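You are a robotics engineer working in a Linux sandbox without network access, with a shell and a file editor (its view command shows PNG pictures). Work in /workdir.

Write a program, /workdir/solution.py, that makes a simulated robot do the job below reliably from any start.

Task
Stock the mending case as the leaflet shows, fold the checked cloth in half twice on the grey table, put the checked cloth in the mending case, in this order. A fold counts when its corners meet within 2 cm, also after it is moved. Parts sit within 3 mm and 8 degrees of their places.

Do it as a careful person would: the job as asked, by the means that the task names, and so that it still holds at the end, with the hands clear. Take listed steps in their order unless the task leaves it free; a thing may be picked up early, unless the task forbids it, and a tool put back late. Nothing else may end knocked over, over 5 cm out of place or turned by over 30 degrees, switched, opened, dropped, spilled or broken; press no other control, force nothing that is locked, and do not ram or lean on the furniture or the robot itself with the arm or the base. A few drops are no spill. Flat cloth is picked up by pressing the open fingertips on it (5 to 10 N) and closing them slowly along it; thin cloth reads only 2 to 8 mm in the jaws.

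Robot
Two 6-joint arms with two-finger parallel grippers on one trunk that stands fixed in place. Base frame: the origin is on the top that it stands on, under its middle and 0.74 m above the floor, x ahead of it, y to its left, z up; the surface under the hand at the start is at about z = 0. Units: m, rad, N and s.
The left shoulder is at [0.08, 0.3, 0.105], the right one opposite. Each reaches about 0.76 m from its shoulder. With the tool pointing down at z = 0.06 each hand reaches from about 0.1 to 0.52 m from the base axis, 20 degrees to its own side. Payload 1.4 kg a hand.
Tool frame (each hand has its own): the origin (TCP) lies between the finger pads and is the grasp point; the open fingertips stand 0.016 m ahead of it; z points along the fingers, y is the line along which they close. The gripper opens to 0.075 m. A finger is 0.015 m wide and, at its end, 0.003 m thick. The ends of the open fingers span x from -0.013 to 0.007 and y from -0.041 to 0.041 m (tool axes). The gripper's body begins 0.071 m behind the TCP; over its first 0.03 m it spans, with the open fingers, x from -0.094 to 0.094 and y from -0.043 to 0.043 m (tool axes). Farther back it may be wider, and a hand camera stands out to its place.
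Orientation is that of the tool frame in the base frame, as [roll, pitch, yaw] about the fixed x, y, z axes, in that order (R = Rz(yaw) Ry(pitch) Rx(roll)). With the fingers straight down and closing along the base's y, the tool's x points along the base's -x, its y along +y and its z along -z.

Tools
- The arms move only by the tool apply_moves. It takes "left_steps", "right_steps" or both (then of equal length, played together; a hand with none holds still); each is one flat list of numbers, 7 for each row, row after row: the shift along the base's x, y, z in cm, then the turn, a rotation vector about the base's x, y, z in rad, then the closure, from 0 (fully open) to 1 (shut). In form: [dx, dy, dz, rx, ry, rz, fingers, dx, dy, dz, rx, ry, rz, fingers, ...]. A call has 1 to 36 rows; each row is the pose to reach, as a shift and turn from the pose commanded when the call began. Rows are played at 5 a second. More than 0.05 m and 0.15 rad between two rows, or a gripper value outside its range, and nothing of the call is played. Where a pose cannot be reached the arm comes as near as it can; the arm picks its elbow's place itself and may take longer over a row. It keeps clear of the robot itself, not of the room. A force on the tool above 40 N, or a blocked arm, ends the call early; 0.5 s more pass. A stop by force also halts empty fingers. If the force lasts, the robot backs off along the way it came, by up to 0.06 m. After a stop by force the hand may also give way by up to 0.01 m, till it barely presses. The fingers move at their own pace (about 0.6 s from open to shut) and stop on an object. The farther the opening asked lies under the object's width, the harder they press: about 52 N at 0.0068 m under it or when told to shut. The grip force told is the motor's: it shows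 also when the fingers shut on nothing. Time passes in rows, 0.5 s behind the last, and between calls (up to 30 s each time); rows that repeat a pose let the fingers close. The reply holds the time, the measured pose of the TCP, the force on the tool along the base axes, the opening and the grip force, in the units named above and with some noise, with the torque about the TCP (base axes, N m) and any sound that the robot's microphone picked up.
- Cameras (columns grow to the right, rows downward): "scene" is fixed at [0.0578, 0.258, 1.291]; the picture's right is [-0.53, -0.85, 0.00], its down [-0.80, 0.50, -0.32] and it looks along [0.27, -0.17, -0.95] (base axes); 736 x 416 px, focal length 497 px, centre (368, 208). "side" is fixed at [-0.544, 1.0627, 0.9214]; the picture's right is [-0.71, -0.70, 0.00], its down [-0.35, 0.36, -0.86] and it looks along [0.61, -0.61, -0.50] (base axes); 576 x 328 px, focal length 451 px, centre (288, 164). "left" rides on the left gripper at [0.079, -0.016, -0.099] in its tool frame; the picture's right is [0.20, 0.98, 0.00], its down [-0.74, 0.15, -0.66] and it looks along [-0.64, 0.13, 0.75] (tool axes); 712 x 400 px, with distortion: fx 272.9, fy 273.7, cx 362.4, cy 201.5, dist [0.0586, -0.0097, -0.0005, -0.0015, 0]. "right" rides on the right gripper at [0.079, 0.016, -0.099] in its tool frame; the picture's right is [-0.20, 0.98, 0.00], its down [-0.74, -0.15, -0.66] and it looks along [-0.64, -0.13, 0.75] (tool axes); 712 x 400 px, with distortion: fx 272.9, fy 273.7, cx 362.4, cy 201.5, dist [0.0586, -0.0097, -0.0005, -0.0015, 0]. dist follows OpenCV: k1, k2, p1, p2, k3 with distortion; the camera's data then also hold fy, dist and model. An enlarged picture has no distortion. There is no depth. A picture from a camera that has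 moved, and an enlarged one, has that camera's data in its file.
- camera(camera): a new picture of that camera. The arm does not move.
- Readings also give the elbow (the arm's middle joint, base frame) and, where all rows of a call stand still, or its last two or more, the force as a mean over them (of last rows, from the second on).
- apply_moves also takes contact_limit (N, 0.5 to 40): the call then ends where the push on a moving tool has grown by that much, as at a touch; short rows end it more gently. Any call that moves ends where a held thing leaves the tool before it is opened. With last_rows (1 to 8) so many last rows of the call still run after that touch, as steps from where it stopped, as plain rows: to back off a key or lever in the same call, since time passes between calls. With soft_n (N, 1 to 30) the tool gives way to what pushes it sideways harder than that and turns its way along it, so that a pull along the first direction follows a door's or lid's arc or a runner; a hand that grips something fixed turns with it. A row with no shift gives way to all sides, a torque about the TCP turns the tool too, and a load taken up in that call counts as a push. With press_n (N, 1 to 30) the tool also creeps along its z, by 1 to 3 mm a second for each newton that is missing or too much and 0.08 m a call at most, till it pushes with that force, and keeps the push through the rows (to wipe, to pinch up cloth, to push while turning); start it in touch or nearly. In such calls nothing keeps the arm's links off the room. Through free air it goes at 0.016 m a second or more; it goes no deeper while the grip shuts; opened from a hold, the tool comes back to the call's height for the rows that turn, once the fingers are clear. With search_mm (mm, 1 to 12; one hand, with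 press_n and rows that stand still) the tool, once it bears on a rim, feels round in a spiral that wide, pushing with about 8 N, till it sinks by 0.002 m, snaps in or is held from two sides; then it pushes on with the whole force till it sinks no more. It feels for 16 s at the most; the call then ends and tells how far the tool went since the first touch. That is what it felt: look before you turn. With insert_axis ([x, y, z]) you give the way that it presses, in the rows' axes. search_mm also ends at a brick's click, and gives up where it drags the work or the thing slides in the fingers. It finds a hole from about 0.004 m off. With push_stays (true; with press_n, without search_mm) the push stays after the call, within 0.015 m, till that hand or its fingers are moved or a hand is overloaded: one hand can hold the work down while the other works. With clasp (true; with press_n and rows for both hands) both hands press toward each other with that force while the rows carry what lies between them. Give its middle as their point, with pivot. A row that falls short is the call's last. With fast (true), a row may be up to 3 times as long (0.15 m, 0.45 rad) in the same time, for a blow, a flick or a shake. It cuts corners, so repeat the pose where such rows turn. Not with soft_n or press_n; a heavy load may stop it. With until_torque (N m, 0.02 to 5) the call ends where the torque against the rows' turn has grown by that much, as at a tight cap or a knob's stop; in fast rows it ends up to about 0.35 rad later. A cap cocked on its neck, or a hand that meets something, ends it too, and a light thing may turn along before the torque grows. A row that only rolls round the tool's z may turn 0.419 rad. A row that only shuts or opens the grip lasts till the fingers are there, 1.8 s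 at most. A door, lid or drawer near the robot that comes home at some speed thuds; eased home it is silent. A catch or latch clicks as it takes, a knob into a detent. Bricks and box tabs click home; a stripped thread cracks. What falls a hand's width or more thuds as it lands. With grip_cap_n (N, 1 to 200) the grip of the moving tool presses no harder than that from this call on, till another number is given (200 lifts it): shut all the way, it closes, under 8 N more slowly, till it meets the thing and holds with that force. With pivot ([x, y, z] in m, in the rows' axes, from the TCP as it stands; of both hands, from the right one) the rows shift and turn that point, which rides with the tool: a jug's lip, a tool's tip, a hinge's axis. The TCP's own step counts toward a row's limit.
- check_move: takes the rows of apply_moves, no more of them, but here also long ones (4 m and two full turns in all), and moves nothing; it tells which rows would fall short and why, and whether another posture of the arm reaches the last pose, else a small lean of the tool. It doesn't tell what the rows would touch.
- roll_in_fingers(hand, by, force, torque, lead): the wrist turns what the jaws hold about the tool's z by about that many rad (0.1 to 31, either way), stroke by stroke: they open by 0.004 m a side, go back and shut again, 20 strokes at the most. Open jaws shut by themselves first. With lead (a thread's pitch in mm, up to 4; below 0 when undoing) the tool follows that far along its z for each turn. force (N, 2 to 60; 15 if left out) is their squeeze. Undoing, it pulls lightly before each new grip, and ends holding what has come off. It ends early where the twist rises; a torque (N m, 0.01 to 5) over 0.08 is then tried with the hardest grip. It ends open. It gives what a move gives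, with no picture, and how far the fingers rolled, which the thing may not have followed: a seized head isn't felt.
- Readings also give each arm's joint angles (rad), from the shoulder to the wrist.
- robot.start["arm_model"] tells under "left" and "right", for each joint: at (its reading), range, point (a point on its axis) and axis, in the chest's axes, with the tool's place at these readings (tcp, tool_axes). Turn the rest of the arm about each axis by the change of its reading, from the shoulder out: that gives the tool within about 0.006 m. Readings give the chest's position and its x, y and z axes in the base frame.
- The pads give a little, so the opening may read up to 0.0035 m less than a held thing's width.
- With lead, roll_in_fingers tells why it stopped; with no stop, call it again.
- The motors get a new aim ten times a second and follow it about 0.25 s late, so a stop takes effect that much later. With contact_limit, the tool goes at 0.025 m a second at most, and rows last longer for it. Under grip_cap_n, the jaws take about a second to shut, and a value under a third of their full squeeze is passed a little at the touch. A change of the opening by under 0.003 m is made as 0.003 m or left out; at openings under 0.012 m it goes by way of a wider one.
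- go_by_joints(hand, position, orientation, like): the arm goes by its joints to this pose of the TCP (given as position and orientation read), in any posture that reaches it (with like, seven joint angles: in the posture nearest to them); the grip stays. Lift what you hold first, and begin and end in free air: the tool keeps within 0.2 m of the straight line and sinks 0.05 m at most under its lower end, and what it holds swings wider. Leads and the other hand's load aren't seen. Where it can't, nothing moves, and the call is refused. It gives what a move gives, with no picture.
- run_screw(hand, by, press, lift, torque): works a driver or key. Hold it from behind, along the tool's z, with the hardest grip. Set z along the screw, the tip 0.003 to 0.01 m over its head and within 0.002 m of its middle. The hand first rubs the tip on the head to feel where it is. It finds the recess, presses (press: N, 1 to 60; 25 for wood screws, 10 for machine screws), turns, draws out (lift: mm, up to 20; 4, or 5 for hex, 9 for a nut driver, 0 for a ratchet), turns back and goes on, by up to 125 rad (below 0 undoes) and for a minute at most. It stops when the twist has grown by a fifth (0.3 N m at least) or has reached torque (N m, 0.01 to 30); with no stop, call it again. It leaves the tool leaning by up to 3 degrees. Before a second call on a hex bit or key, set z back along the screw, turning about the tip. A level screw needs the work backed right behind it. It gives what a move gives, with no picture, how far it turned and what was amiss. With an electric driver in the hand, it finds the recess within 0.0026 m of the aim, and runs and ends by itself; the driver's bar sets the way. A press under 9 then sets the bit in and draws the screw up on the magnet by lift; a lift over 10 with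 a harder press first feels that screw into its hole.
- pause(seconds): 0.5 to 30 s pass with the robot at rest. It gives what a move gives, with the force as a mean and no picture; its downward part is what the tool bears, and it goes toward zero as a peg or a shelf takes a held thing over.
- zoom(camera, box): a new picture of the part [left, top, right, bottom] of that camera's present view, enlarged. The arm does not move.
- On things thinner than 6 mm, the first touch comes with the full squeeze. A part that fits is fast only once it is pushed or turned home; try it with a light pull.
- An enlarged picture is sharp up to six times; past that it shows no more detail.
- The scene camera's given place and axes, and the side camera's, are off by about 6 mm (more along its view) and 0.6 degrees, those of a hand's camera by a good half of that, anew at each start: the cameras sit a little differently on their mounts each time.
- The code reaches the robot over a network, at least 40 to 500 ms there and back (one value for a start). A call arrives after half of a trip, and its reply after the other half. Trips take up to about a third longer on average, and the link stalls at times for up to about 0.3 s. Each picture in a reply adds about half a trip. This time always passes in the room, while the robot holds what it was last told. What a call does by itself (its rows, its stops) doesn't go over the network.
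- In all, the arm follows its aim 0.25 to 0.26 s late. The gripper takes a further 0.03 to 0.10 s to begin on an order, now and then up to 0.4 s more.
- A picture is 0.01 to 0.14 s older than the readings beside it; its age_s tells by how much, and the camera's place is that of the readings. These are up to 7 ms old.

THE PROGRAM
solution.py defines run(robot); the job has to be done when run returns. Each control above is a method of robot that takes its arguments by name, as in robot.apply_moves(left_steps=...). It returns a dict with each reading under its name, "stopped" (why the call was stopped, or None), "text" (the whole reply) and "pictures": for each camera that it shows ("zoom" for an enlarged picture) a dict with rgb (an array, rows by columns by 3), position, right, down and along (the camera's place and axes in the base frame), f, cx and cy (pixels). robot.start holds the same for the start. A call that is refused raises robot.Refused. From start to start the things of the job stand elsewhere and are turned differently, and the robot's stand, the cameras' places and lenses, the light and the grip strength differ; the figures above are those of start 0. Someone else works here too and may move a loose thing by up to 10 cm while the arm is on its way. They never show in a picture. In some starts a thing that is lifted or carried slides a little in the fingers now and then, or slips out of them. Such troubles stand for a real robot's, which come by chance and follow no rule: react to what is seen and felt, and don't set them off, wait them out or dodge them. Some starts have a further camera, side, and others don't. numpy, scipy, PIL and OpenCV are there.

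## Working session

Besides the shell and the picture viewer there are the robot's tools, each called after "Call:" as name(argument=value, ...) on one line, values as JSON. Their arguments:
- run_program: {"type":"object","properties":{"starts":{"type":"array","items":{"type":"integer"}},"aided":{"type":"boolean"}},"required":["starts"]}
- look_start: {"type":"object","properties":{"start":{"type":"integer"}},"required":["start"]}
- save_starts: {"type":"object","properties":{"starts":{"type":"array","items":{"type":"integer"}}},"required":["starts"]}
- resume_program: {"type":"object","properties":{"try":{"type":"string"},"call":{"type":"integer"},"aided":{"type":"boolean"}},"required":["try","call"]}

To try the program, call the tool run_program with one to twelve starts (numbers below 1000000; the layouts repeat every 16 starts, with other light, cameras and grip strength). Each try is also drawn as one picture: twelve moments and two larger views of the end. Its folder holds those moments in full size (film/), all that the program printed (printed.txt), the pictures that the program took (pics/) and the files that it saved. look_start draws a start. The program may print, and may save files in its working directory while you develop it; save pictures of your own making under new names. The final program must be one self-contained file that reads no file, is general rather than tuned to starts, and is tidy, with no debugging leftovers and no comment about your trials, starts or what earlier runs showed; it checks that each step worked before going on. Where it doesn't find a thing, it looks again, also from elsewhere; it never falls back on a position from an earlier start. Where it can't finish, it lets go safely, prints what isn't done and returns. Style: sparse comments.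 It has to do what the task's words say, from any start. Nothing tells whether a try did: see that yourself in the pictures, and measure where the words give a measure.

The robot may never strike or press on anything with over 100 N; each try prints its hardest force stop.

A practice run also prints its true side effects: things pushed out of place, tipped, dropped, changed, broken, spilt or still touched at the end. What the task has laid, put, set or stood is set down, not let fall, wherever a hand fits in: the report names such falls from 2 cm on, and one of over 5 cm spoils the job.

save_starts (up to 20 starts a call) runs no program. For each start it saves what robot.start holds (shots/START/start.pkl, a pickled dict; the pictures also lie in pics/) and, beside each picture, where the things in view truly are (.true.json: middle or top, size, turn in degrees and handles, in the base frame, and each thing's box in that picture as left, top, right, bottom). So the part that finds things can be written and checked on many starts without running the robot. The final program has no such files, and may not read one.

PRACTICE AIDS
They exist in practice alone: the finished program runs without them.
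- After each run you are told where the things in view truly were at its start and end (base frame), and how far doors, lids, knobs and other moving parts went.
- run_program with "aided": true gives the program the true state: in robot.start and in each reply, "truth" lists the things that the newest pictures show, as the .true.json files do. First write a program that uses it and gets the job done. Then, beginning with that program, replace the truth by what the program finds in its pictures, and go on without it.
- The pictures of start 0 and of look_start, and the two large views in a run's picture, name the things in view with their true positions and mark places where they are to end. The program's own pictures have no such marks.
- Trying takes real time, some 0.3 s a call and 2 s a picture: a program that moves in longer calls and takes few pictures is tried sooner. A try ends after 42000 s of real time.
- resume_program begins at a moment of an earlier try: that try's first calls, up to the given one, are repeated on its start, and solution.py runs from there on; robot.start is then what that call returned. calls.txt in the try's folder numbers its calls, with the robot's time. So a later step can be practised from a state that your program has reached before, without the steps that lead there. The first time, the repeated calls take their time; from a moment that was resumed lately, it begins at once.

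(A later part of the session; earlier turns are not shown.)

```bash
cd /workdir && cat > t.py <<'EOF'
import os,re,numpy as np
P=lambda w:np.array([x.split(',') for x in w],float)
s=lambda v:','.join(f'{int(round(x)):3d}' for x in v)
for r in sorted(os.listdir('runs')):
    if not '068'<=r[:3]<='098' or not os.path.exists(f'runs/{r}/log.txt'): continue
    o={}
    for l in open(f'runs/{r}/log.txt'):
        w=l.split()[2:]
        if not w: continue
        if w[0]=='now':
            C=P(w[2:6]); H=P(w[7:9])
            if np.linalg.norm(C[0]-C[3])<100:
                if w[1]=='pressed': o={'p':f"lag{C[0,0]-C[3,0]:3.0f} 3y{C[3,1]-C[0,1]:3.0f} I{C[0,0]-H[1,0]+21.5:3.0f} ins{H[1,1]-C[0,1]:3.0f} sp{H[0,1]-H[1,1]:4.0f}"}; C0=C
                elif w[1]=='shut': o['s']=f"take{(C0[0,0]-C0[1,0])-(C[0,0]-C[1,0]):3.0f} z{s(C[[0,3],2])}"
                elif w[1]=='open' and 'p' in o: o['f']=' '.join(f'{i}:'+s(C[i]-C[1]*[1,1,0]) for i in (2,3,0))
        elif w[0]=='GAP' and 'p' in o and 'g' not in o: o['g']=' '.join(w[1:3])
        elif w[0]=='held' and 'p' in o: o['h']=' '.join(x for x in w[1:] if x[:2] in ('r0','r3')).ljust(26)+' '+w[-1]
    if 'f' in o: print(r.replace('_start','/').ljust(7),*[o.get(k,'') for k in 'psghf'],sep='|')
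EOF
python3 t.py
```

```text
068/2  |lag  8 3y  8 I 36 ins 28 sp 110|take 26 z  2, 17|3.4 2.8|r0:26,1,7 r3:7,2,-10       2.8|2: -2,  0,  3 3:-14,  8,  8 0: -4,  2, 13
069/29 |lag  8 3y  5 I 38 ins 26 sp 112|take 34 z  1, 29|3.5 3.2|r0:25,-2,6 r3:6,0,-14      3.2|2: -3,  0,  2 3:-13,  2,  5 0: -6, -4, 13
070/45 |lag  7 3y  8 I 42 ins 26 sp 111|take 33 z  1, 29|3.4 2.7|r0:24,-4,7 r3:5,-2,-14     2.7|2: -3, -1,  3 3:-14,  5,  6 0: -9, -2, 13
071/9  |lag  9 3y  7 I 40 ins 23 sp 115|take 37 z 11, 16|3.6 3.2|r0:12,-1,0 r3:10,-0,-2     3.2|2: -6, 11,  2 3: -2,  5,  5 0:  5, -4, 12
072/0  |lag  8 3y -4 I 38 ins 24 sp  99|take 29 z  1,  1|8.6 3.6|r0:22,-2,11 r3:17,-8,14    3.4|2:  2,-11,  1 3:-15, -3, 15 0: -6,-10, 13
072/29 |lag  5 3y -7 I 38 ins 21 sp 107|take 34 z  4,  1|3.5 3.4|r0:17,0,9 r3:24,-10,8      3.2|2: 15,-18,  1 3:-20,-14,  6 0:-26, -5,  9
072/45 |lag  6 3y -6 I 42 ins 21 sp 105|take 27 z  1, 22|3.5 8.8|r3:12,-2,-10               9.0|2:  7,-19,  1 3: -2,-21,  4 0: -1,-12, 13
072/61 |lag  6 3y -1 I 38 ins 26 sp  94|take 29 z  1,  6|3.6 6.9|r0:28,-5,6 r3:26,-10,1     6.9|2:  4,-18,  1 3: -8,-21, 10 0: -2,-17, 12
077/29 |lag  3 3y -3 I 58 ins 18 sp 110|take 23 z  1,  3|3.6 2.6|r3:27,-14,17               2.6|2: 16,-17,  1 3:-27,-15,  5 0:-26, -9,  7
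079/2  |lag  5 3y  0 I 34 ins 30 sp 100|take 29 z  1,  4|2.8 3.9|r0:30,1,8 r3:27,-5,5       3.9|2:  3,-14,  1 3: -7,-16, 11 0:  0,-15, 13
080/45 |lag  5 3y  2 I 38 ins 27 sp 103|take 29 z  1,  7|3.2 4.5|r0:26,-4,7 r3:21,-10,4     4.2|2:  5,-12,  1 3:-14, -8, 10 0:  2,-12, 12
081/9  |lag  5 3y -1 I 40 ins 21 sp 108|take 33 z  3,  3|3.2 4.3|r0:18,-2,11 r3:20,-7,6     3.1|2:  4,-14,  1 3: -6,-15, 11 0: -1,-16, 13
094/0  |lag  7 3y 10 I 38 ins 24 sp 115|take 29 z  2, 28|3.4 2.9|r0:21,-2,8 r3:-1,-1,-9     2.9|2: 18, -6,  1 3:-28,  8,  5 0:-19,  1,  8
094/2  |lag  3 3y  2 I 34 ins 28 sp 107|take 28 z  1,  6|3.9 4.2|r0:29,-1,10 r3:23,-7,6     4.2|2: 10,-13,  1 3:-23, -3,  7 0:-20, -2, 10
094/29 |lag  4 3y  2 I 40 ins 27 sp 107|take 34 z  2,  9|3.4 3.9|r0:24,-2,7 r3:19,-7,-1     3.6|2: 11,-22,  1 3: 48, -8, 12 0: 53, -9, 14
094/45 |lag  3 3y  3 I 40 ins 25 sp 106|take 28 z  1,  6|3.4 5.0|r0:23,-6,12 r3:19,-7,9     4.6|2:  4,-24,  1 3:-20,  0, 13 0: 37,-21, 19
094/9  |lag  4 3y  0 I 40 ins 22 sp 109|take 34 z  2, 10|3.6 4.1|r0:22,-1,6 r3:17,-8,-1     3.9|2: 18,-28,  1 3:-14,-24, 10 0:  2,-24, 12
095/2  |lag  5 3y -1 I 34 ins 29 sp 100|take 17 z  2, 24|9.0 2.8|r0:28,1,7 r3:13,4,-18      3.1|2:  0,-12,  1 3: -4,-13,  3 0:  2,-11, 12
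096/9  |lag  3 3y  0 I 40 ins 23 sp 107|take 31 z  2, 10|3.2 4.1|r0:24,-1,6 r3:18,-7,-1     3.7|2: 15,-23,  1 3: -9,-31, 10 0:  5,-30, 10
097/45 |lag  6 3y  1 I 40 ins 25 sp 106|take 29 z  1, 10|3.2 9.0|r0:24,-6,11 r3:16,-4,0     8.8|2: -1,-10,  1 3:-18, -8, 14 0: -8, -9, 12
098/0  |lag  9 3y  8 I 40 ins 22 sp 117|take 28 z  1,  8|3.6 7.2|r0:17,-3,13 r3:-2,-1,6     3.6|2: -5,  4,  2 3:-11, 18, 10 0: -9, -1, 18
098/2  |lag  9 3y -2 I 36 ins 28 sp 101|take 30 z  3, 17|3.4 3.1|r0:25,0,7 r3:16,1,-6       3.1|2: -3, -5,  2 3:-15, -8, 12 0: -3, -5, 12
098/29 |lag 10 3y -2 I 38 ins 28 sp  99|take 23 z 12, 15|8.3 2.9|r0:14,-10,4 r3:16,-12,3    2.9|2:  1,-12,  1 3:  2,-17, 11 0: 20,-14,  9
098/45 |lag 13 3y  3 I 40 ins 26 sp 109|take 31 z  6,  7|3.5 2.7|r3:14,-2,7                 2.7|2: -2, -2,  3 3:-11,  6, 16 0: -3,  3, 19
098/61 |lag  9 3y 11 I 38 ins 25 sp 110|take 31 z  1, 26|3.6 3.3|r0:23,-3,7 r3:2,-2,-8      3.3|2: -3,  7,  2 3: -3,  8,  7 0:  2, -4, 14
098/9  |lag 12 3y -2 I 40 ins 22 sp 104|take 35 z 12, 12|3.2 3.6|r0:13,-1,-1 r3:7,1,3       3.6|2: -6,  3,  1 3:-12,  8, 16 0:  9, -4, 14
```

```bash
cd /workdir; for r in runs/03[234]*; do echo $r; grep -vE "^[0-9]+ [0-9]+s    " $r/log.txt | cut -d' ' -f3- | grep -E "VAR|cloth|GAP" | tail -4 | cut -c1-200; done
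```

```text
runs/032_start13
 cloth down | @402,203 3,13,10 -11,5,33 -8,-26,31 16,9,1 | max 51 0.038 0.24
 cloth open | @406,223 -2,8,4 -4,9,21 -6,-20,43 12,4,1 | max 51 0.055 0.25
 cloth smooth | @408,198 0,30,4 -7,-4,43 -3,-52,17 10,26,1 | max 83 0.043 0.25
 cloth sheet [346. 136.] 0.01 [170. 157.] 0.90 | @408,198 0,30,4 -7,-4,43 -3,-52,17 10,26,1 | max 83 0.043 0.25
runs/032_start29
 cloth sheet [306. 171.] 0.16 [169. 177.] 0.88 | @365,240 11,10,6 -9,14,12 -1,-34,34 0,10,1 | max 55 0.041 0.26
 GAP 3.6
 cloth laid | @437,-200 10,3,11 -6,5,8 -2,-14,12 -3,5,6 | max 20 0.055 0.24
 cloth sheet [ 367. -272.] 0.05 [167. 170.] 0.89 | @437,-200 10,3,11 -6,5,8 -2,-14,13 -3,5,6 | max 20 0.046 0.26
runs/032_start45
 cloth sheet [326.  59.] 1.51 [340. 347.] 0.92 | 168,244,2 159,-89,1 491,-105,1 500,229,1 | max 0 0.002 1.0
runs/032_start61
 cloth down | @419,219 40,3,1 -18,9,5 -19,-30,23 -3,19,1 | max 71 0.059 0.25
 cloth open | @419,236 39,-2,1 -20,2,3 -14,-12,42 -6,12,1 | max 67 0.042 0.27
 cloth smooth | @422,230 40,-6,1 -16,2,3 -18,-8,35 -6,10,1 | max 68 0.035 0.26
 cloth sheet [352. 164.] 1.48 [166. 189.] 0.87 | @422,230 40,-6,1 -16,2,3 -18,-8,35 -6,10,1 | max 68 0.035 0.26
runs/032_start77
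 cloth down | @374,229 16,9,7 -2,4,21 -16,-20,33 1,8,1 | max 50 0.033 0.26
 cloth open | @372,246 15,10,7 -1,3,28 -15,-23,37 0,9,1 | max 53 0.037 0.26
 cloth smooth | @373,287 13,9,4 -1,0,9 -9,-16,27 -3,7,1 | max 40 0.031 0.27
 cloth sheet [318. 207.] 0.15 [175. 168.] 0.91 | @373,287 13,9,4 -1,0,9 -9,-16,27 -3,7,1 | max 40 0.031 0.27
runs/032_start93
 cloth down | @259,208 -13,15,2 16,-42,57 4,15,28 -6,12,6 | max 84 0.057 0.25
 cloth open | @249,226 -6,3,2 0,-7,24 4,4,13 1,0,6 | max 24 0.034 0.25
 cloth smooth | @249,224 -6,3,2 0,-9,15 5,5,3 1,0,3 | max 19 0.033 0.26
 cloth sheet [328. 160.] 0.02 [171. 172.] 0.93 | @249,224 -6,3,2 0,-9,15 5,5,3 1,0,3 | max 19 0.033 0.26
runs/033_start93
runs/034_start109
 cloth sheet [389. -24.] 0.00 [172. 169.] 0.92 | @444,50 -28,8,12 -2,-14,3 15,-1,22 14,7,1 | max 45 0.025 0.26
 GAP 3.0
 cloth laid | @441,-206 -13,6,37 3,-8,8 2,-6,26 9,8,6 | max 38 0.046 0.23
 cloth sheet [ 379. -286.] 0.06 [166. 170.] 0.92 | @441,-205 -13,6,37 3,-8,8 2,-5,25 9,7,6 | max 38 0.037 0.25
runs/034_start125
 cloth sheet [387.  -7.] 1.56 [174. 180.] 0.91 | @320,40 -16,27,2 30,-65,5 -14,10,3 0,27,13 | max 102 0.024 0.27
 GAP 4.1
 cloth laid | @300,-210 3,20,7 -7,-20,16 -12,-12,6 17,12,15 | max 42 0.046 0.25
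 cloth sheet [ 386. -272.] 0.01 [180. 186.] 0.87 | @300,-210 4,20,7 -8,-20,16 -12,-12,6 16,12,15 | max 42 0.035 0.27
runs/034_start13
 cloth sheet [395. -31.] 0.02 [171. 168.] 0.93 | @460,44 12,19,9 -6,3,4 -9,-40,25 4,17,1 | max 64 0.033 0.26
 GAP 3.4
 cloth laid | @452,-203 6,11,11 8,-10,10 -11,-10,17 -3,10,6 | max 27 0.041 0.24
 cloth sheet [ 389. -293.] 0.05 [167. 172.] 0.93 | @452,-202 6,10,12 8,-10,10 -11,-10,17 -3,9,6 | max 26 0.033 0.26
runs/034_start141
 cloth smooth | 03:-1,-6 z15,1 12:3,-18 z17,1 | max 24 0.017 0.53
 cloth sheet [323.  64.] 0.00 [166. 337.] 0.95 | 03:-1,-6 z15,1 12:3,-18 z17,1 | max 24 0.017 0.53
 GAP 2.2
 CRASH             ~~~~~~~^^^^^^^^^^^^^^^^^^^^^^^^^   File "solution.py", line 1770, in pinch     raise Trouble('the fingers did not catch the cloth') <run_path>.Trouble: the fingers did not catch the
runs/034_start157
 cloth sheet [371. -22.] 0.01 [178. 172.] 0.95 | @309,55 -1,4,2 -2,-8,10 -9,-2,1 11,6,6 | max 22 0.022 0.28
 GAP 3.0
 cloth laid | @317,-207 -3,5,7 -2,-9,15 -6,-2,6 10,7,13 | max 20 0.056 0.24
 cloth sheet [ 376. -292.] 1.51 [171. 176.] 0.93 | @316,-207 -2,5,7 -2,-9,15 -6,-2,6 10,7,13 | max 20 0.032 0.27
runs/034_start173
 cloth sheet [391. -22.] 0.01 [170. 164.] 0.94 | @459,42 12,18,5 10,16,9 -17,-54,25 -4,20,1 | max 80 0.032 0.25
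 GAP 7.9
 cloth laid | @460,-192 8,6,7 3,3,12 -5,-15,15 -7,6,6 | max 25 0.043 0.25
 cloth sheet [ 385. -274.] 1.56 [173. 167.] 0.93 | @460,-192 8,6,7 3,4,13 -5,-14,15 -7,6,6 | max 25 0.03 0.27
runs/034_start189
 cloth sheet [389. -29.] 0.00 [176. 215.] 0.83 | 298,81,2 297,-42,8 364,65,6 313,84,13 | max 68 0.031 0.3
 GAP 2.7
 cloth laid | 281,-185,23 281,-296,28 344,-194,10 292,-182,26 | max 114 0.038 0.29
 cloth sheet [ 373. -302.] 0.01 [168. 209.] 0.87 | 281,-185,23 281,-296,28 344,-194,10 292,-182,26 | max 114 0.036 0.3
runs/034_start29
 cloth sheet [393. -16.] 0.01 [174. 170.] 0.92 | @326,26 -14,25,1 30,-76,5 -13,26,2 -4,25,9 | max 110 0.034 0.27
 GAP 3.4
 cloth laid | @296,-208 -3,3,7 5,-8,24 -9,2,6 6,3,12 | max 24 0.047 0.25
 cloth sheet [ 375. -270.] 0.06 [175. 167.] 0.91 | @296,-208 -3,4,8 5,-8,23 -9,2,6 6,2,12 | max 23 0.038 0.26
runs/034_start45
 cloth smooth | 03:-19,5 z1,1 12:-4,-10 z16,1 | max 19 0.017 0.51
 cloth sheet [306.  70.] 0.03 [172. 342.] 0.91 | 03:-19,5 z1,1 12:-4,-10 z16,1 | max 19 0.017 0.51
 GAP 1.9
 CRASH             ~~~~~~~^^^^^^^^^^^^^^^^^^^^^^^^^   File "solution.py", line 1770, in pinch     raise Trouble('the fingers did not catch the cloth') <run_path>.Trouble: the fingers did not catch the
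runs/034_start61
 cloth sheet [381. -17.] 1.56 [170. 179.] 0.91 | @316,57 -4,1,2 8,-3,9 -10,0,1 6,2,5 | max 19 0.03 0.28
 GAP 7.5
 cloth laid | @306,-194 -3,6,7 -2,-14,16 -6,0,8 10,8,13 | max 24 0.041 0.26
 cloth sheet [ 375. -273.] 1.54 [171. 175.] 0.91 | @306,-194 -2,6,7 -2,-13,16 -6,0,8 10,7,13 | max 23 0.034 0.27
runs/034_start77
 cloth sheet [392. -17.] 0.01 [176. 169.] 0.92 | @462,44 8,19,6 11,4,8 -19,-37,30 -1,14,1 | max 66 0.031 0.28
 GAP 2.6
 cloth laid | @458,-208 8,13,12 10,-11,12 -15,-14,19 -2,11,6 | max 36 0.051 0.25
 cloth sheet [ 392. -279.] 0.00 [170. 174.] 0.93 | @458,-208 8,13,12 10,-11,12 -16,-12,19 -2,11,6 | max 34 0.033 0.27
runs/034_start93
 cloth sheet [387.  -8.] 1.56 [173. 181.] 0.90 | @338,46 -26,20,2 -30,-2,7 70,-40,5 -14,21,9 | max 113 0.023 0.27
 GAP 3.4
 cloth laid | @324,-229 -29,17,7 -31,-2,9 76,-31,8 -17,17,12 | max 115 0.047 0.23
 cloth sheet [ 387. -282.] 0.09 [174. 176.] 0.89 | @324,-229 -29,18,7 -31,-6,10 76,-30,8 -17,17,13 | max 115 0.029 0.25
```

```bash
cd /workdir && cat > e.py <<'EOF'
from ed import *
f='7_cloth.py'
sub(f,"""class SecondFold(FirstFold):
    LAYERS, INSETS, SPLAYS = 2, (.03, .027), (.6, .55)
    SHORT, SKEW, ALONG = .021, 0, 0


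class OldFold(Fold):""","class SecondFold(Fold):")
EOF
python3 e.py; cat > x/c19.py <<'EOF'

def run(robot):
  try:
    f,rig=resume(robot); T.update(now=1,room=1,look=1)
    if abs(f.sheet.frame[0,f.sheet.size.argmax()])<.7:
        f.arrange(f.beside + [.28, .125, 0], -Y, X); save_state(f,rig,'readyA')
    s=SecondFold(rig,f.sheet); s.within_reach(.75); arms=s.arms
    for arm in arms:
        arm.set_opening(.04); arm.travel(*arm.leaning([shifted(s.tool(arm, .05, .05), -.07 * s.inward(arm))]))
    d=.023; o=d+.009
    for arm in arms: arm.set_opening(o)
    s.go((d,.04,-.05,-o)); s.see_corners(arms,1); s.settle(d,.012,-.05,-o)
    def play(rows,tag):
        try: rig.play({a:([a.pressing(s.tool(a,d,.003*max(np.sin(t),0),t,-max(g,.004)),F) for g,t,F in rows],[r[0] for r in rows]) for a in arms})
        except Stopped as e: dev('NOTE',str(e)[:60])
        dev_now(rig,tag); dev('GAP',*[a.gap*1000 for a in arms]); dev_look(arms)
    play([(o,-.05,F) for F in (0,3,6,8,8)],'pressed')
    play([(g,-.05,8) for g in (o-.003,o-.006,o-.009,d-.001,d-.001)],'touch')
    play([(d-.001-.003*(i>3),t,5) for i,t in enumerate(np.linspace(0,.65,9))],'up1')
    play([(d+.004,t,5) for t in np.r_[.65,np.linspace(.65,-.05,7)]]+[(g,-.05,8) for g in (d+.001,d-.002,d-.002)],'dn1')
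    play([(d-.002-.003*(i>2)-.003*(i>5),t,5) for i,t in enumerate(np.linspace(0,.65,9))],'up2')
    play([(d,t,5) for t in np.r_[.65,np.linspace(.65,-.05,7)]],'dn2')
    play([(g,-.1,3) for g in np.r_[np.linspace(d,.001,8),.001,.001]],'shut')
    s.go((d,.01),(d,.04)); dev_now(rig,'lift'); dev_look(arms); dev_held(arms)
  except Exception as e: dev('CRASH',repr(e),[(x.name,x.lineno) for x in traceback.extract_tb(e.__traceback__)])
EOF
python3 rb.py "098*,09[567]*" fold1 x/c19.py
```

```text
095_start2:fold1:80 096_start9:fold1:79 097_start45:fold1:85 098_start0:fold1:86 098_start2:fold1:79 098_start29:fold1:80 098_start45:fold1:84 098_start61:fold1:83 098_start9:fold1:78 2152 lines
```

Call:
resume_program(try="097_start45", call=85, aided=true)

```text
start 45: the program ran to its end; ended at 229 s after 65 calls; force stops 0; side effects: pressing cloth is still touched; picture: runs/100_start45/film.png
truly, at the start (base frame, m): cotton spool middle [0.056, -0.473, 0.017], turned -27.0 degrees; cotton spool middle [0.288, -0.62, 0.017], turned 107.0 degrees; cotton spool middle [0.468, -0.498, 0.017], turned 150.0 degrees; cotton spool middle [0.14, -0.47, 0.017], turned 128.0 degrees; cotton spool middle [0.198, -0.545, 0.017], turned -156.0 degrees; pin pot middle [0.396, -0.567, 0.013], turned 113.0 degrees; thimble middle [0.585, -0.343, 0.011], turned 150.0 degrees; needle tube middle [0.487, -0.581, 0.031], turned -117.0 degrees; tape measure middle [0.256, -0.475, 0.008], turned 70.0 degrees; checked cloth middle [0.334, 0.066, 0.001], its own corners [[0.168, 0.244, 0.002], [0.159, -0.089, 0.001], [0.491, -0.105, 0.001], [0.5, 0.229, 0.001]], 100% lying open; grey table top [0.298, -0.07, 0.0], turned -90.0 degrees; mending case top [0.391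, -0.292, 0.005], turned -90.0 degrees; mending kit leaflet middle [0.613, 0.055, 0.143], turned -87.0 degrees
truly, at the end (base frame, m): cotton spool middle [0.056, -0.473, 0.017], turned -27.0 degrees; cotton spool middle [0.288, -0.62, 0.017], turned 107.0 degrees; cotton spool middle [0.468, -0.498, 0.017], turned 150.0 degrees; cotton spool middle [0.14, -0.47, 0.017], turned 128.0 degrees; cotton spool middle [0.198, -0.545, 0.017], turned -156.0 degrees; pin pot middle [0.396, -0.567, 0.013], turned 113.0 degrees; thimble middle [0.585, -0.343, 0.011], turned 150.0 degrees; needle tube middle [0.487, -0.581, 0.031], turned -117.0 degrees; tape measure middle [0.256, -0.475, 0.008], turned 70.0 degrees; checked cloth middle [0.289, 0.039, 0.005], its own corners [[0.136, 0.144, 0.001], [0.456, 0.082, 0.002], [0.434, 0.1, 0.043], [0.141, 0.142, 0.003]], 52% lying open; grey table top [0.298, -0.07, 0.0], turned -90.0 degrees; mending case top [0.391, -0.292, 0.005], turned -90.0 degrees; mending kit leaflet middle [0.613, 0.055, 0.143], turned -87.0 degrees; mending case middle [0.348, -0.292, 0.017], turned -90.0 degrees
```

```bash
cd /workdir && ./ln 1 | grep -v TIGHT | cut -c1-150; sed -i 's/mid=uv\[\[0,3\]\].mean(0)/mid=uv[eval(os.environ.get("C","[0,3]"))].mean(0)/; s/^from devlib import \*/from devlib import *\nimport os/' wz.py; C="[1,2]" python3 wz.py "100*" 8 240 "who=='dev_look'" 120 | tail -1
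```

```text
== 100_start45
slide [0.28 0.0403 0. ] 1.505 left right [0.35 0.23 0.16 0.04] [0.37 -0.01 0.4 0.04] expect sheet [280. 40.] 1.57 [177. 341.] 0.91
sheet [281. 39.] 1.42 [178. 345.] 0.90 | 03:6,-3 z1,3 12:-1,8 z1,1 | max 8 0.017 0.53
STATE readyA
corner l run 1:-1,-13,1 2:-2,-5,1
corner r run
now pressed 122,140,1 451,81,1 449,92,6 127,137,3 | 442,68,2 430,-42,2
GAP 32.0 32.0
now touch 124,141,1 449,81,2 450,91,6 130,138,3 | 437,68,2 427,-41,2
GAP 20.2 23.0
now up1 125,141,1 453,79,2 452,91,5 131,138,3 | 433,68,9 422,-39,10
GAP 18.7 18.6
now dn1 126,141,1 452,79,1 453,90,5 132,138,3 | 440,68,2 430,-40,3
GAP 20.6 20.6
now up2 128,141,1 455,78,2 442,87,18 133,138,3 | 433,68,8 423,-39,8
GAP 14.1 14.1
now dn2 128,141,1 453,79,1 451,89,10 133,138,3 | 440,68,3 430,-40,4
GAP 22.9 23.0
now shut 130,139,1 446,79,1 441,90,13 135,136,3 | 436,66,4 426,-37,4
GAP 1.8 1.4
now lift 130,139,1 450,74,2 428,92,43 135,137,3 | 424,68,34 414,-36,33
held l1:27,25,36 l2:16,-0,-5 gaps 1.8 1.4
16
```

View /workdir/v/a.png

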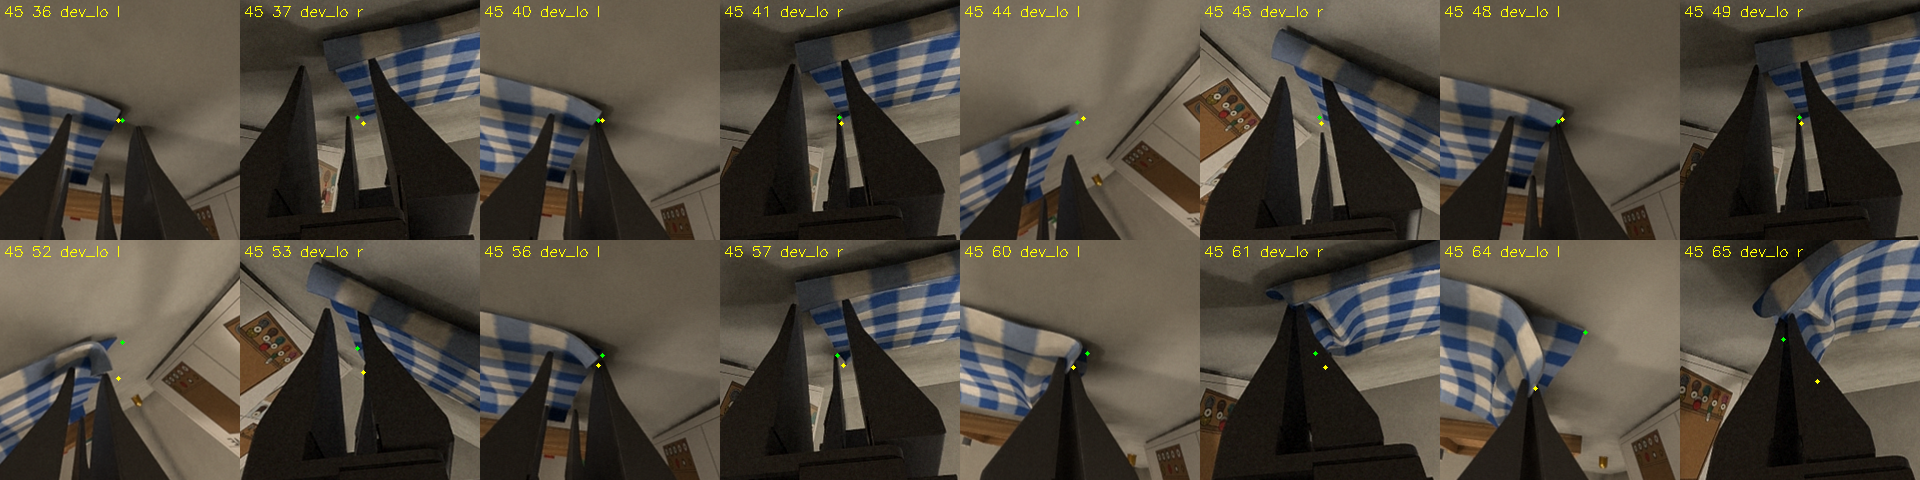

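```bash
cd /workdir && cat > e.py <<'EOF'
from ed import *
f='7_cloth.py'
sub(f,"SHORT, SKEW, ALONG = .021, .012, .005","SHORT, SKEW, ALONG = .022, .011, .004")
sub(f,"opening = .029 + .003 * self.LAYERS + outside","opening = .033 - .001 * self.LAYERS + outside")
sub(f,"land=(-.014, -.014)","inset=.031, sweep=.07, land=(-.019, -.019)")
sub(f,"""        self.go(*[(onward, .032, -.08 * toward)] * 3, opening=0)
        self.go((onward, .003 * self.LAYERS, -.08 * toward), step=.008)""","""        self.go(*[(onward - .012, .05, -.08 * toward)] * 3, opening=0)
        self.go((onward - .012, .014, -.08 * toward), (onward, .008, -.08 * toward), step=.008)""")
sub(f,"for height in (.006, .032)]","for height in (.006, .05)]")
sub(f,"0, -.08 * toward, gap), force)","0, -T['sweep'] * toward, gap), force)")
sub(f,"self.go((0, .032, .1, .036), step=.006)","self.go((0, .032, .1, .036), (0, .05, 0, .036), step=.006)")
sub(f,"""        self.stroke(-.014, 1, .055)
        self.insets[self.rig.right] = .014
        self.stroke(-.02, 1, .055)""","""        for inset in (.026, .012):
            self.insets[self.rig.right] = inset
            self.stroke(-.016, 1, .06)""")
sub(f,"""    def make(self, beside):
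        self.take_up()
        self.go((.03, .08))""","""    def see_corners(self, arms, toward, reach=.03):
        \"\"\"The raised first fold looks nearer than it is, so its corner is put at the known width.\"\"\"
        super().see_corners(arms, toward, reach)
        left, right = self.arms
        if left in arms:
            width = (self.corners[left] - self.corners[right]) @ self.inward(right)
            dev('NOTE width', width * 1000)  #D
            self.corners[left] = self.corners[left] + (CLOTH / 2 - width) * self.inward(right)

    def make(self, beside):
        self.insets[self.rig.right] = T['inset']  #D
        self.take_up()
        self.go((.03, .08))""")
sub(f,"2, (.03, .027), (.6, .55)","2, (.02, .031), (.6, .55)")
EOF
python3 e.py; cat > x/var.py <<'EOF'
A=dict(); B=dict(inset=.036)
VAR={2:A,29:A,9:A,45:B,77:B,61:B}
EOF
sed -i "s/'068'<=r\[:3\]<='098'/sys.argv[1]<=r[:3]/; s/^import os,re/import sys,os,re/; s/+21.5/+19.5/" t.py; cp t.py p2.py; python3 bx.py x/var.py x/c18.py
```

```text
2158 lines
```

Call:
run_program(starts=[2,29,9,45,77,61], aided=true)

```text
start 2: the program ran to its end; ended at 243 s after 149 calls; force stops 0; side effects: none; picture: runs/101_start2/film.png
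truly, at the start (base frame, m): cotton spool middle [0.306, -0.59, 0.017], turned 42.0 degrees; cotton spool middle [0.118, -0.582, 0.017], turned -128.0 degrees; cotton spool middle [0.396, -0.587, 0.017], turned -150.0 degrees; cotton spool middle [-0.015, -0.398, 0.017], turned 23.0 degrees; cotton spool middle [0.114, -0.524, 0.017], turned 66.0 degrees; pin pot middle [0.403, -0.642, 0.013], turned 72.0 degrees; thimble middle [0.24, -0.616, 0.011], turned 137.0 degrees; needle tube middle [0.537, -0.478, 0.031], turned -17.0 degrees; tape measure middle [0.127, -0.659, 0.008], turned 171.0 degrees; checked cloth middle [0.277, -0.04, 0.001], its own corners [[0.059, 0.07, 0.002], [0.166, -0.246, 0.001], [0.483, -0.146, 0.001], [0.377, 0.17, 0.001]], 100% lying open; grey table top [0.298, -0.17, 0.0], turned -90.0 degrees; mending case top [0.391, -0.392, 0.005], turned -90.0 degrees; mending case middle [0.348, -0.392, 0.017], turned -90.0 degrees; mending kit leaflet middle [0.613, -0.023, 0.143], turned -88.0 degrees
truly, at the end (base frame, m): cotton spool middle [0.306, -0.59, 0.017], turned 42.0 degrees; cotton spool middle [0.118, -0.582, 0.017], turned -128.0 degrees; cotton spool middle [0.396, -0.587, 0.017], turned -150.0 degrees; cotton spool middle [-0.015, -0.398, 0.017], turned 23.0 degrees; cotton spool middle [0.114, -0.524, 0.017], turned 66.0 degrees; pin pot middle [0.403, -0.642, 0.013], turned 72.0 degrees; thimble middle [0.24, -0.616, 0.011], turned 137.0 degrees; needle tube middle [0.537, -0.478, 0.031], turned -17.0 degrees; tape measure middle [0.127, -0.659, 0.008], turned 171.0 degrees; checked cloth middle [0.318, 0.012, 0.007], its own corners [[0.399, 0.101, 0.007], [0.247, -0.077, 0.001], [0.259, -0.088, 0.001], [0.232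, -0.066, 0.011]], 30% lying open; grey table top [0.298, -0.17, 0.0], turned -90.0 degrees; mending case top [0.391, -0.392, 0.005], turned -90.0 degrees; mending case middle [0.348, -0.392, 0.017], turned -90.0 degrees; mending kit leaflet middle [0.613, -0.023, 0.143], turned -88.0 degrees

start 29: the program ran to its end; ended at 246 s after 145 calls; force stops 0; side effects: pressing cloth is still touched; picture: runs/101_start29/film.png
truly, at the start (base frame, m): cotton spool middle [0.056, -0.473, 0.017], turned -27.0 degrees; cotton spool middle [0.288, -0.62, 0.017], turned 107.0 degrees; cotton spool middle [0.468, -0.498, 0.017], turned 150.0 degrees; cotton spool middle [0.14, -0.47, 0.017], turned 128.0 degrees; cotton spool middle [0.198, -0.545, 0.017], turned -156.0 degrees; pin pot middle [0.396, -0.567, 0.013], turned 113.0 degrees; thimble middle [0.585, -0.343, 0.011], turned 150.0 degrees; needle tube middle [0.487, -0.581, 0.031], turned -117.0 degrees; tape measure middle [0.256, -0.475, 0.008], turned 70.0 degrees; checked cloth middle [0.334, 0.066, 0.001], its own corners [[0.168, 0.244, 0.002], [0.159, -0.089, 0.001], [0.491, -0.105, 0.001], [0.5, 0.229, 0.001]], 100% lying open; grey table top [0.298, -0.07, 0.0], turned -90.0 degrees; mending case top [0.391, -0.292, 0.005], turned -90.0 degrees; mending kit leaflet middle [0.613, 0.055, 0.143], turned -87.0 degrees
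truly, at the end (base frame, m): cotton spool middle [0.056, -0.473, 0.017], turned -27.0 degrees; cotton spool middle [0.288, -0.62, 0.017], turned 107.0 degrees; cotton spool middle [0.468, -0.498, 0.017], turned 150.0 degrees; cotton spool middle [0.14, -0.47, 0.017], turned 128.0 degrees; cotton spool middle [0.198, -0.545, 0.017], turned -156.0 degrees; pin pot middle [0.396, -0.567, 0.013], turned 113.0 degrees; thimble middle [0.585, -0.343, 0.011], turned 150.0 degrees; needle tube middle [0.487, -0.581, 0.031], turned -117.0 degrees; tape measure middle [0.256, -0.475, 0.008], turned 70.0 degrees; checked cloth middle [0.315, 0.039, 0.003], its own corners [[0.462, -0.02, 0.01], [0.158, -0.042, 0.001], [0.157, -0.044, 0.002], [0.454, -0.022, 0.023]], 50% lying open; grey table top [0.298, -0.07, 0.0], turned -90.0 degrees; mending case top [0.391, -0.292, 0.005], turned -90.0 degrees; mending kit leaflet middle [0.613, 0.055, 0.143], turned -87.0 degrees; mending case middle [0.348, -0.292, 0.017], turned -90.0 degrees

start 9: the program ran to its end; ended at 281 s after 148 calls; force stops 0; side effects: none; picture: runs/101_start9/film.png
truly, at the start (base frame, m): cotton spool middle [0.367, -0.557, 0.017], turned -92.0 degrees; cotton spool middle [0.422, -0.606, 0.017], turned 103.0 degrees; cotton spool middle [0.454, -0.67, 0.017], turned 170.0 degrees; cotton spool middle [0.14, -0.508, 0.017], turned 2.0 degrees; cotton spool middle [0.188, -0.489, 0.017], turned 12.0 degrees; pin pot middle [0.661, -0.443, 0.013], turned 84.0 degrees; thimble middle [0.395, -0.515, 0.011], turned 91.0 degrees; needle tube middle [0.45, -0.559, 0.031], turned -173.0 degrees; tape measure middle [0.298, -0.525, 0.008], turned -175.0 degrees; checked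 cloth middle [0.336, 0.042, 0.001], its own corners [[0.105, 0.118, 0.002], [0.256, -0.179, 0.001], [0.555, -0.034, 0.001], [0.404, 0.264, 0.001]], 100% lying open; grey table top [0.348, -0.12, 0.0], turned -90.0 degrees; mending case top [0.441, -0.342, 0.005], turned -90.0 degrees; mending kit leaflet middle [0.66, 0.069, 0.143], turned -92.0 degrees; mending case middle [0.398, -0.342, 0.017], turned -90.0 degrees
truly, at the end (base frame, m): cotton spool middle [0.367, -0.557, 0.017], turned -92.0 degrees; cotton spool middle [0.422, -0.606, 0.017], turned 103.0 degrees; cotton spool middle [0.454, -0.67, 0.017], turned 170.0 degrees; cotton spool middle [0.14, -0.508, 0.017], turned 2.0 degrees; cotton spool middle [0.188, -0.489, 0.017], turned 12.0 degrees; pin pot middle [0.661, -0.443, 0.013], turned 84.0 degrees; thimble middle [0.395, -0.515, 0.011], turned 91.0 degrees; needle tube middle [0.45, -0.559, 0.031], turned -173.0 degrees; tape measure middle [0.298, -0.525, 0.008], turned -175.0 degrees; checked cloth middle [0.32, 0.044, 0.005], its own corners [[0.237, -0.035, 0.011], [0.248, -0.034, 0.001], [0.249, -0.04, 0.002], [0.237, -0.03, 0.009]], 26% lying open; grey table top [0.348, -0.12, 0.0], turned -90.0 degrees; mending case top [0.441, -0.342, 0.005], turned -90.0 degrees; mending case middle [0.398, -0.342, 0.017], turned -90.0 degrees; mending kit leaflet middle [0.66, 0.069, 0.143], turned -92.0 degrees

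start 45: the program ran to its end; ended at 258 s after 154 calls; force stops 0; side effects: none; picture: runs/101_start45/film.png
truly, at the start (base frame, m): cotton spool middle [0.056, -0.473, 0.017], turned -27.0 degrees; cotton spool middle [0.288, -0.62, 0.017], turned 107.0 degrees; cotton spool middle [0.468, -0.498, 0.017], turned 150.0 degrees; cotton spool middle [0.14, -0.47, 0.017], turned 128.0 degrees; cotton spool middle [0.198, -0.545, 0.017], turned -156.0 degrees; pin pot middle [0.396, -0.567, 0.013], turned 113.0 degrees; thimble middle [0.585, -0.343, 0.011], turned 150.0 degrees; needle tube middle [0.487, -0.581, 0.031], turned -117.0 degrees; tape measure middle [0.256, -0.475, 0.008], turned 70.0 degrees; checked cloth middle [0.334, 0.066, 0.001], its own corners [[0.168, 0.244, 0.002], [0.159, -0.089, 0.001], [0.491, -0.105, 0.001], [0.5, 0.229, 0.001]], 100% lying open; grey table top [0.298, -0.07, 0.0], turned -90.0 degrees; mending case top [0.391, -0.292, 0.005], turned -90.0 degrees; mending kit leaflet middle [0.613, 0.055, 0.143], turned -87.0 degrees
truly, at the end (base frame, m): cotton spool middle [0.056, -0.473, 0.017], turned -27.0 degrees; cotton spool middle [0.288, -0.62, 0.017], turned 107.0 degrees; cotton spool middle [0.468, -0.498, 0.017], turned 150.0 degrees; pin pot middle [0.396, -0.567, 0.013], turned 113.0 degrees; thimble middle [0.585, -0.343, 0.011], turned 150.0 degrees; needle tube middle [0.487, -0.581, 0.031], turned -117.0 degrees; tape measure middle [0.256, -0.475, 0.008], turned 70.0 degrees; checked cloth middle [0.327, 0.08, 0.005], its own corners [[0.246, 0.005, 0.008], [0.262, -0.01, 0.001], [0.259, -0.009, 0.002], [0.257, 0.003, 0.009]], 26% lying open; grey table top [0.298, -0.07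, 0.0], turned -90.0 degrees; mending case top [0.391, -0.292, 0.005], turned -90.0 degrees; mending case middle [0.348, -0.292, 0.017], turned -90.0 degrees; mending kit leaflet middle [0.613, 0.055, 0.143], turned -87.0 degrees

start 77: the program ran to its end; ended at 246 s after 154 calls; force stops 0; side effects: none; picture: runs/101_start77/film.png
truly, at the start (base frame, m): cotton spool middle [0.056, -0.473, 0.017], turned -27.0 degrees; cotton spool middle [0.288, -0.62, 0.017], turned 107.0 degrees; cotton spool middle [0.468, -0.498, 0.017], turned 150.0 degrees; cotton spool middle [0.14, -0.47, 0.017], turned 128.0 degrees; cotton spool middle [0.198, -0.545, 0.017], turned -156.0 degrees; pin pot middle [0.396, -0.567, 0.013], turned 113.0 degrees; thimble middle [0.585, -0.343, 0.011], turned 150.0 degrees; needle tube middle [0.487, -0.581, 0.031], turned -117.0 degrees; tape measure middle [0.256, -0.475, 0.008], turned 70.0 degrees; checked cloth middle [0.334, 0.066, 0.001], its own corners [[0.168, 0.244, 0.002], [0.159, -0.089, 0.001], [0.491, -0.105, 0.001], [0.5, 0.229, 0.001]], 100% lying open; grey table top [0.298, -0.07, 0.0], turned -90.0 degrees; mending case top [0.391, -0.292, 0.005], turned -90.0 degrees; mending kit leaflet middle [0.613, 0.055, 0.143], turned -87.0 degrees
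truly, at the end (base frame, m): cotton spool middle [0.056, -0.473, 0.017], turned -27.0 degrees; cotton spool middle [0.288, -0.62, 0.017], turned 107.0 degrees; cotton spool middle [0.468, -0.498, 0.017], turned 150.0 degrees; cotton spool middle [0.198, -0.545, 0.017], turned -156.0 degrees; pin pot middle [0.396, -0.567, 0.013], turned 113.0 degrees; thimble middle [0.585, -0.343, 0.011], turned 150.0 degrees; needle tube middle [0.487, -0.581, 0.031], turned -117.0 degrees; tape measure middle [0.256, -0.475, 0.008], turned 70.0 degrees; checked cloth middle [0.299, 0.058, 0.005], its own corners [[0.227, -0.031, 0.014], [0.258, -0.022, 0.001], [0.266, -0.035, 0.001], [0.224, -0.035, 0.011]], 28% lying open; grey table top [0.298, -0.07, 0.0], turned -90.0 degrees; mending case top [0.391, -0.292, 0.005], turned -90.0 degrees; mending case middle [0.348, -0.292, 0.017], turned -90.0 degrees; mending kit leaflet middle [0.613, 0.055, 0.143], turned -87.0 degrees

start 61: the program ran to its end; ended at 259 s after 153 calls; force stops 0; side effects: none; picture: runs/101_start61/film.png
truly, at the start (base frame, m): cotton spool middle [0.056, -0.473, 0.017], turned -27.0 degrees; cotton spool middle [0.288, -0.62, 0.017], turned 107.0 degrees; cotton spool middle [0.468, -0.498, 0.017], turned 150.0 degrees; cotton spool middle [0.14, -0.47, 0.017], turned 128.0 degrees; cotton spool middle [0.198, -0.545, 0.017], turned -156.0 degrees; pin pot middle [0.396, -0.567, 0.013], turned 113.0 degrees; thimble middle [0.585, -0.343, 0.011], turned 150.0 degrees; needle tube middle [0.487, -0.581, 0.031], turned -117.0 degrees; tape measure middle [0.256, -0.475, 0.008], turned 70.0 degrees; checked cloth middle [0.334, 0.066, 0.001], its own corners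 [[0.168, 0.244, 0.002], [0.159, -0.089, 0.001], [0.491, -0.105, 0.001], [0.5, 0.229, 0.001]], 100% lying open; grey table top [0.298, -0.07, 0.0], turned -90.0 degrees; mending case top [0.391, -0.292, 0.005], turned -90.0 degrees; mending kit leaflet middle [0.613, 0.055, 0.143], turned -87.0 degrees
truly, at the end (base frame, m): cotton spool middle [0.056, -0.473, 0.017], turned -27.0 degrees; cotton spool middle [0.288, -0.62, 0.017], turned 107.0 degrees; cotton spool middle [0.468, -0.498, 0.017], turned 150.0 degrees; cotton spool middle [0.14, -0.47, 0.017], turned 128.0 degrees; cotton spool middle [0.198, -0.545, 0.017], turned -156.0 degrees; pin pot middle [0.396, -0.567, 0.013], turned 113.0 degrees; thimble middle [0.585, -0.343, 0.011], turned 150.0 degrees; needle tube middle [0.487, -0.581, 0.031], turned -117.0 degrees; tape measure middle [0.256, -0.475, 0.008], turned 70.0 degrees; checked cloth middle [0.331, 0.063, 0.005], its own corners [[0.271, -0.023, 0.012], [0.264, -0.023, 0.001], [0.262, -0.021, 0.002], [0.246, -0.013, 0.002]], 27% lying open; grey table top [0.298, -0.07, 0.0], turned -90.0 degrees; mending case top [0.391, -0.292, 0.005], turned -90.0 degrees; mending case middle [0.348, -0.292, 0.017], turned -90.0 degrees; mending kit leaflet middle [0.613, 0.055, 0.143], turned -87.0 degrees
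```

```bash
cd /workdir && ./lf 6 | grep -v "^   \[" | sed 's/| wi L.*| fl L[^[]*/ /'; python3 p2.py 101
```

```text
101_start2 VAR {}| GAP 2.8 2.8| do L-26,-9z11 R-27,-1z8 [173x341 0.92 03:-11,-9 z1,5 12:-1,-1 z1,3 MAX 14 top 15]
   NOTE width 160.8| pr L-10,5z3 R-1,1z3| sh L-4,-5z9 R12,-11z1| GAP 6.2 7.6| [193x173 0.89 399,101,7 247,-77,1 259,-88,1 232,-66,11 MAX 36 top 39]
101_start29 VAR {}| GAP 2.7 2.6| do L-25,-8z11 R-29,-3z13 [173x340 0.92 03:-2,-8 z1,4 12:-3,-1 z2,5 MAX 8 top 18]
   NOTE width 155.7| pr L-8,2z3 R0,3z5| sh L-6,-3z18 R-1,-2z2| GAP 1.8 3.1| NOTE width 161.2| pr L-7,-2z23 R-1,-2z2| sh L-8,-2z23 R-1,-2z2| GAP 1.7 3.1| NOTE width 156.6| pr L-8,-2z23 R-1,-2z2| sh L-8,-2z23 R-1,-2z2| GAP 0.0 3.1| NOTE width 159.1| pr L-8,-2z23 R-1,-2z2| sh L-8,-2z23 R-1,-2z2| GAP 0.0 3.1| CRASH Trouble('the fingers did not catch the cloth') [('run', 2156), ('fold', 2019), ('make', 1864), ('take_up', 1756)]|
101_start45 VAR {'inset': 0.036}| GAP 2.7 2.7| do L-29,-9z11 R-28,0z10 [346x170 0.91 03:-10,-9 z1,3 12:-1,0 z2,3 MAX 13 top 15]
   NOTE width 163.3| pr L-10,6z3 R0,1z4| sh L-2,0z11 R-1,1z3| GAP 3.0 3.4| do -2,1z2 14,16z22 21,16z25| wi -3,1z2 6,17z24 9,15z28| op -3,1z2 -3,15z12 5,14z23| op -3,1z2 -6,13z9 -15,16z7| op -3,1z2 -5,13z9 -16,15z8| [175x169 0.92  MAX 23 top 24]
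101_start61 VAR {'inset': 0.036}| GAP 2.7 2.7| do L-28,-8z10 R-29,-1z7 [341x172 0.93 03:-12,-8 z1,4 12:-5,-1 z1,3 MAX 14 top 15]
   NOTE width 161.8| pr L-8,6z3 R-2,5z3| sh L-13,19z24 R0,5z3| GAP 2.7 3.6| do -2,3z2 18,34z36 35,16z27| wi -2,2z3 1,33z32 24,14z32| op -2,2z2 -17,16z3 15,14z24| op -2,2z2 -19,7z2 9,2z12| op -2,2z2 -18,9z2 7,0z12| [177x168 0.92  MAX 28 top 25]
101_start77 VAR {'inset': 0.036}| GAP 2.2 2.6| do L-24,-6z12 R-34,0z11 [175x339 0.91 03:-2,-6 z1,3 12:0,2 z2,4 MAX 6 top 17]
   NOTE width 154.5| pr L-6,2z3 R2,-1z4| sh L3,5z6 R1,-6z1| GAP 2.6 3.8| do 3,-11z1 32,17z23 33,11z18| wi 4,-13z1 27,8z22 28,5z18| op 4,-12z1 35,22z23 20,8z21| op 5,-13z1 -37,-10z10 -23,-6z20| op 8,-13z1 -34,-13z11 -31,-9z14| [176x178 0.90  MAX 43 top 26]
101_start9 VAR {}| GAP 2.0 2.2| do L-27,-7z11 R-24,1z12 [339x174 0.92 03:-6,-7 z1,3 12:5,3 z2,1 MAX 9 top 17]
   NOTE width 160.4| pr L-6,3z3 R2,-4z1| sh L-3,10z16 R2,-5z1| GAP 3.6 7.8| do 3,-6z1 16,14z27 23,2z13| wi 1,-6z2 3,7z25 16,2z26| op 1,-6z1 -7,5z14 9,0z23| op 2,-6z1 -10,3z11 -7,-3z13| op 1,-6z2 -11,4z9 -11,-1z11| [167x171 0.93  MAX 17 top 25]
101/45 |lag 10 3y  6 I 38 ins 34 sp 116|take 28 z 12, 11|3.0 3.4|r0:19,-7,-3 r3:18,-3,-1    3.4|2: -3,  1,  2 3: -5, 13,  9 0:-16, 15,  8
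101/61 |lag  8 3y  6 I 36 ins 32 sp 118|take 16 z 10, 24|2.7 3.6|r0:18,-12,-0 r3:-8,-1,-5   3.3|2: -2,  2,  2 3:-18,  9,  2 0:  7,  0, 12
101/77 |lag  6 3y  2 I 40 ins 28 sp 118|take 29 z  2,  6|2.6 3.8|r0:23,-8,5 r3:15,-11,4     3.5|2:  8,-13,  1 3:-34,-13, 11 0:-31, -9, 14
101/9  |lag  6 3y  3 I 36 ins 26 sp 124|take 25 z  1, 16|3.6 7.8|r0:27,-3,6 r3:10,-3,-4     8.2|2:  1, -6,  2 3:-11,  4,  9 0:-11, -1, 11
```

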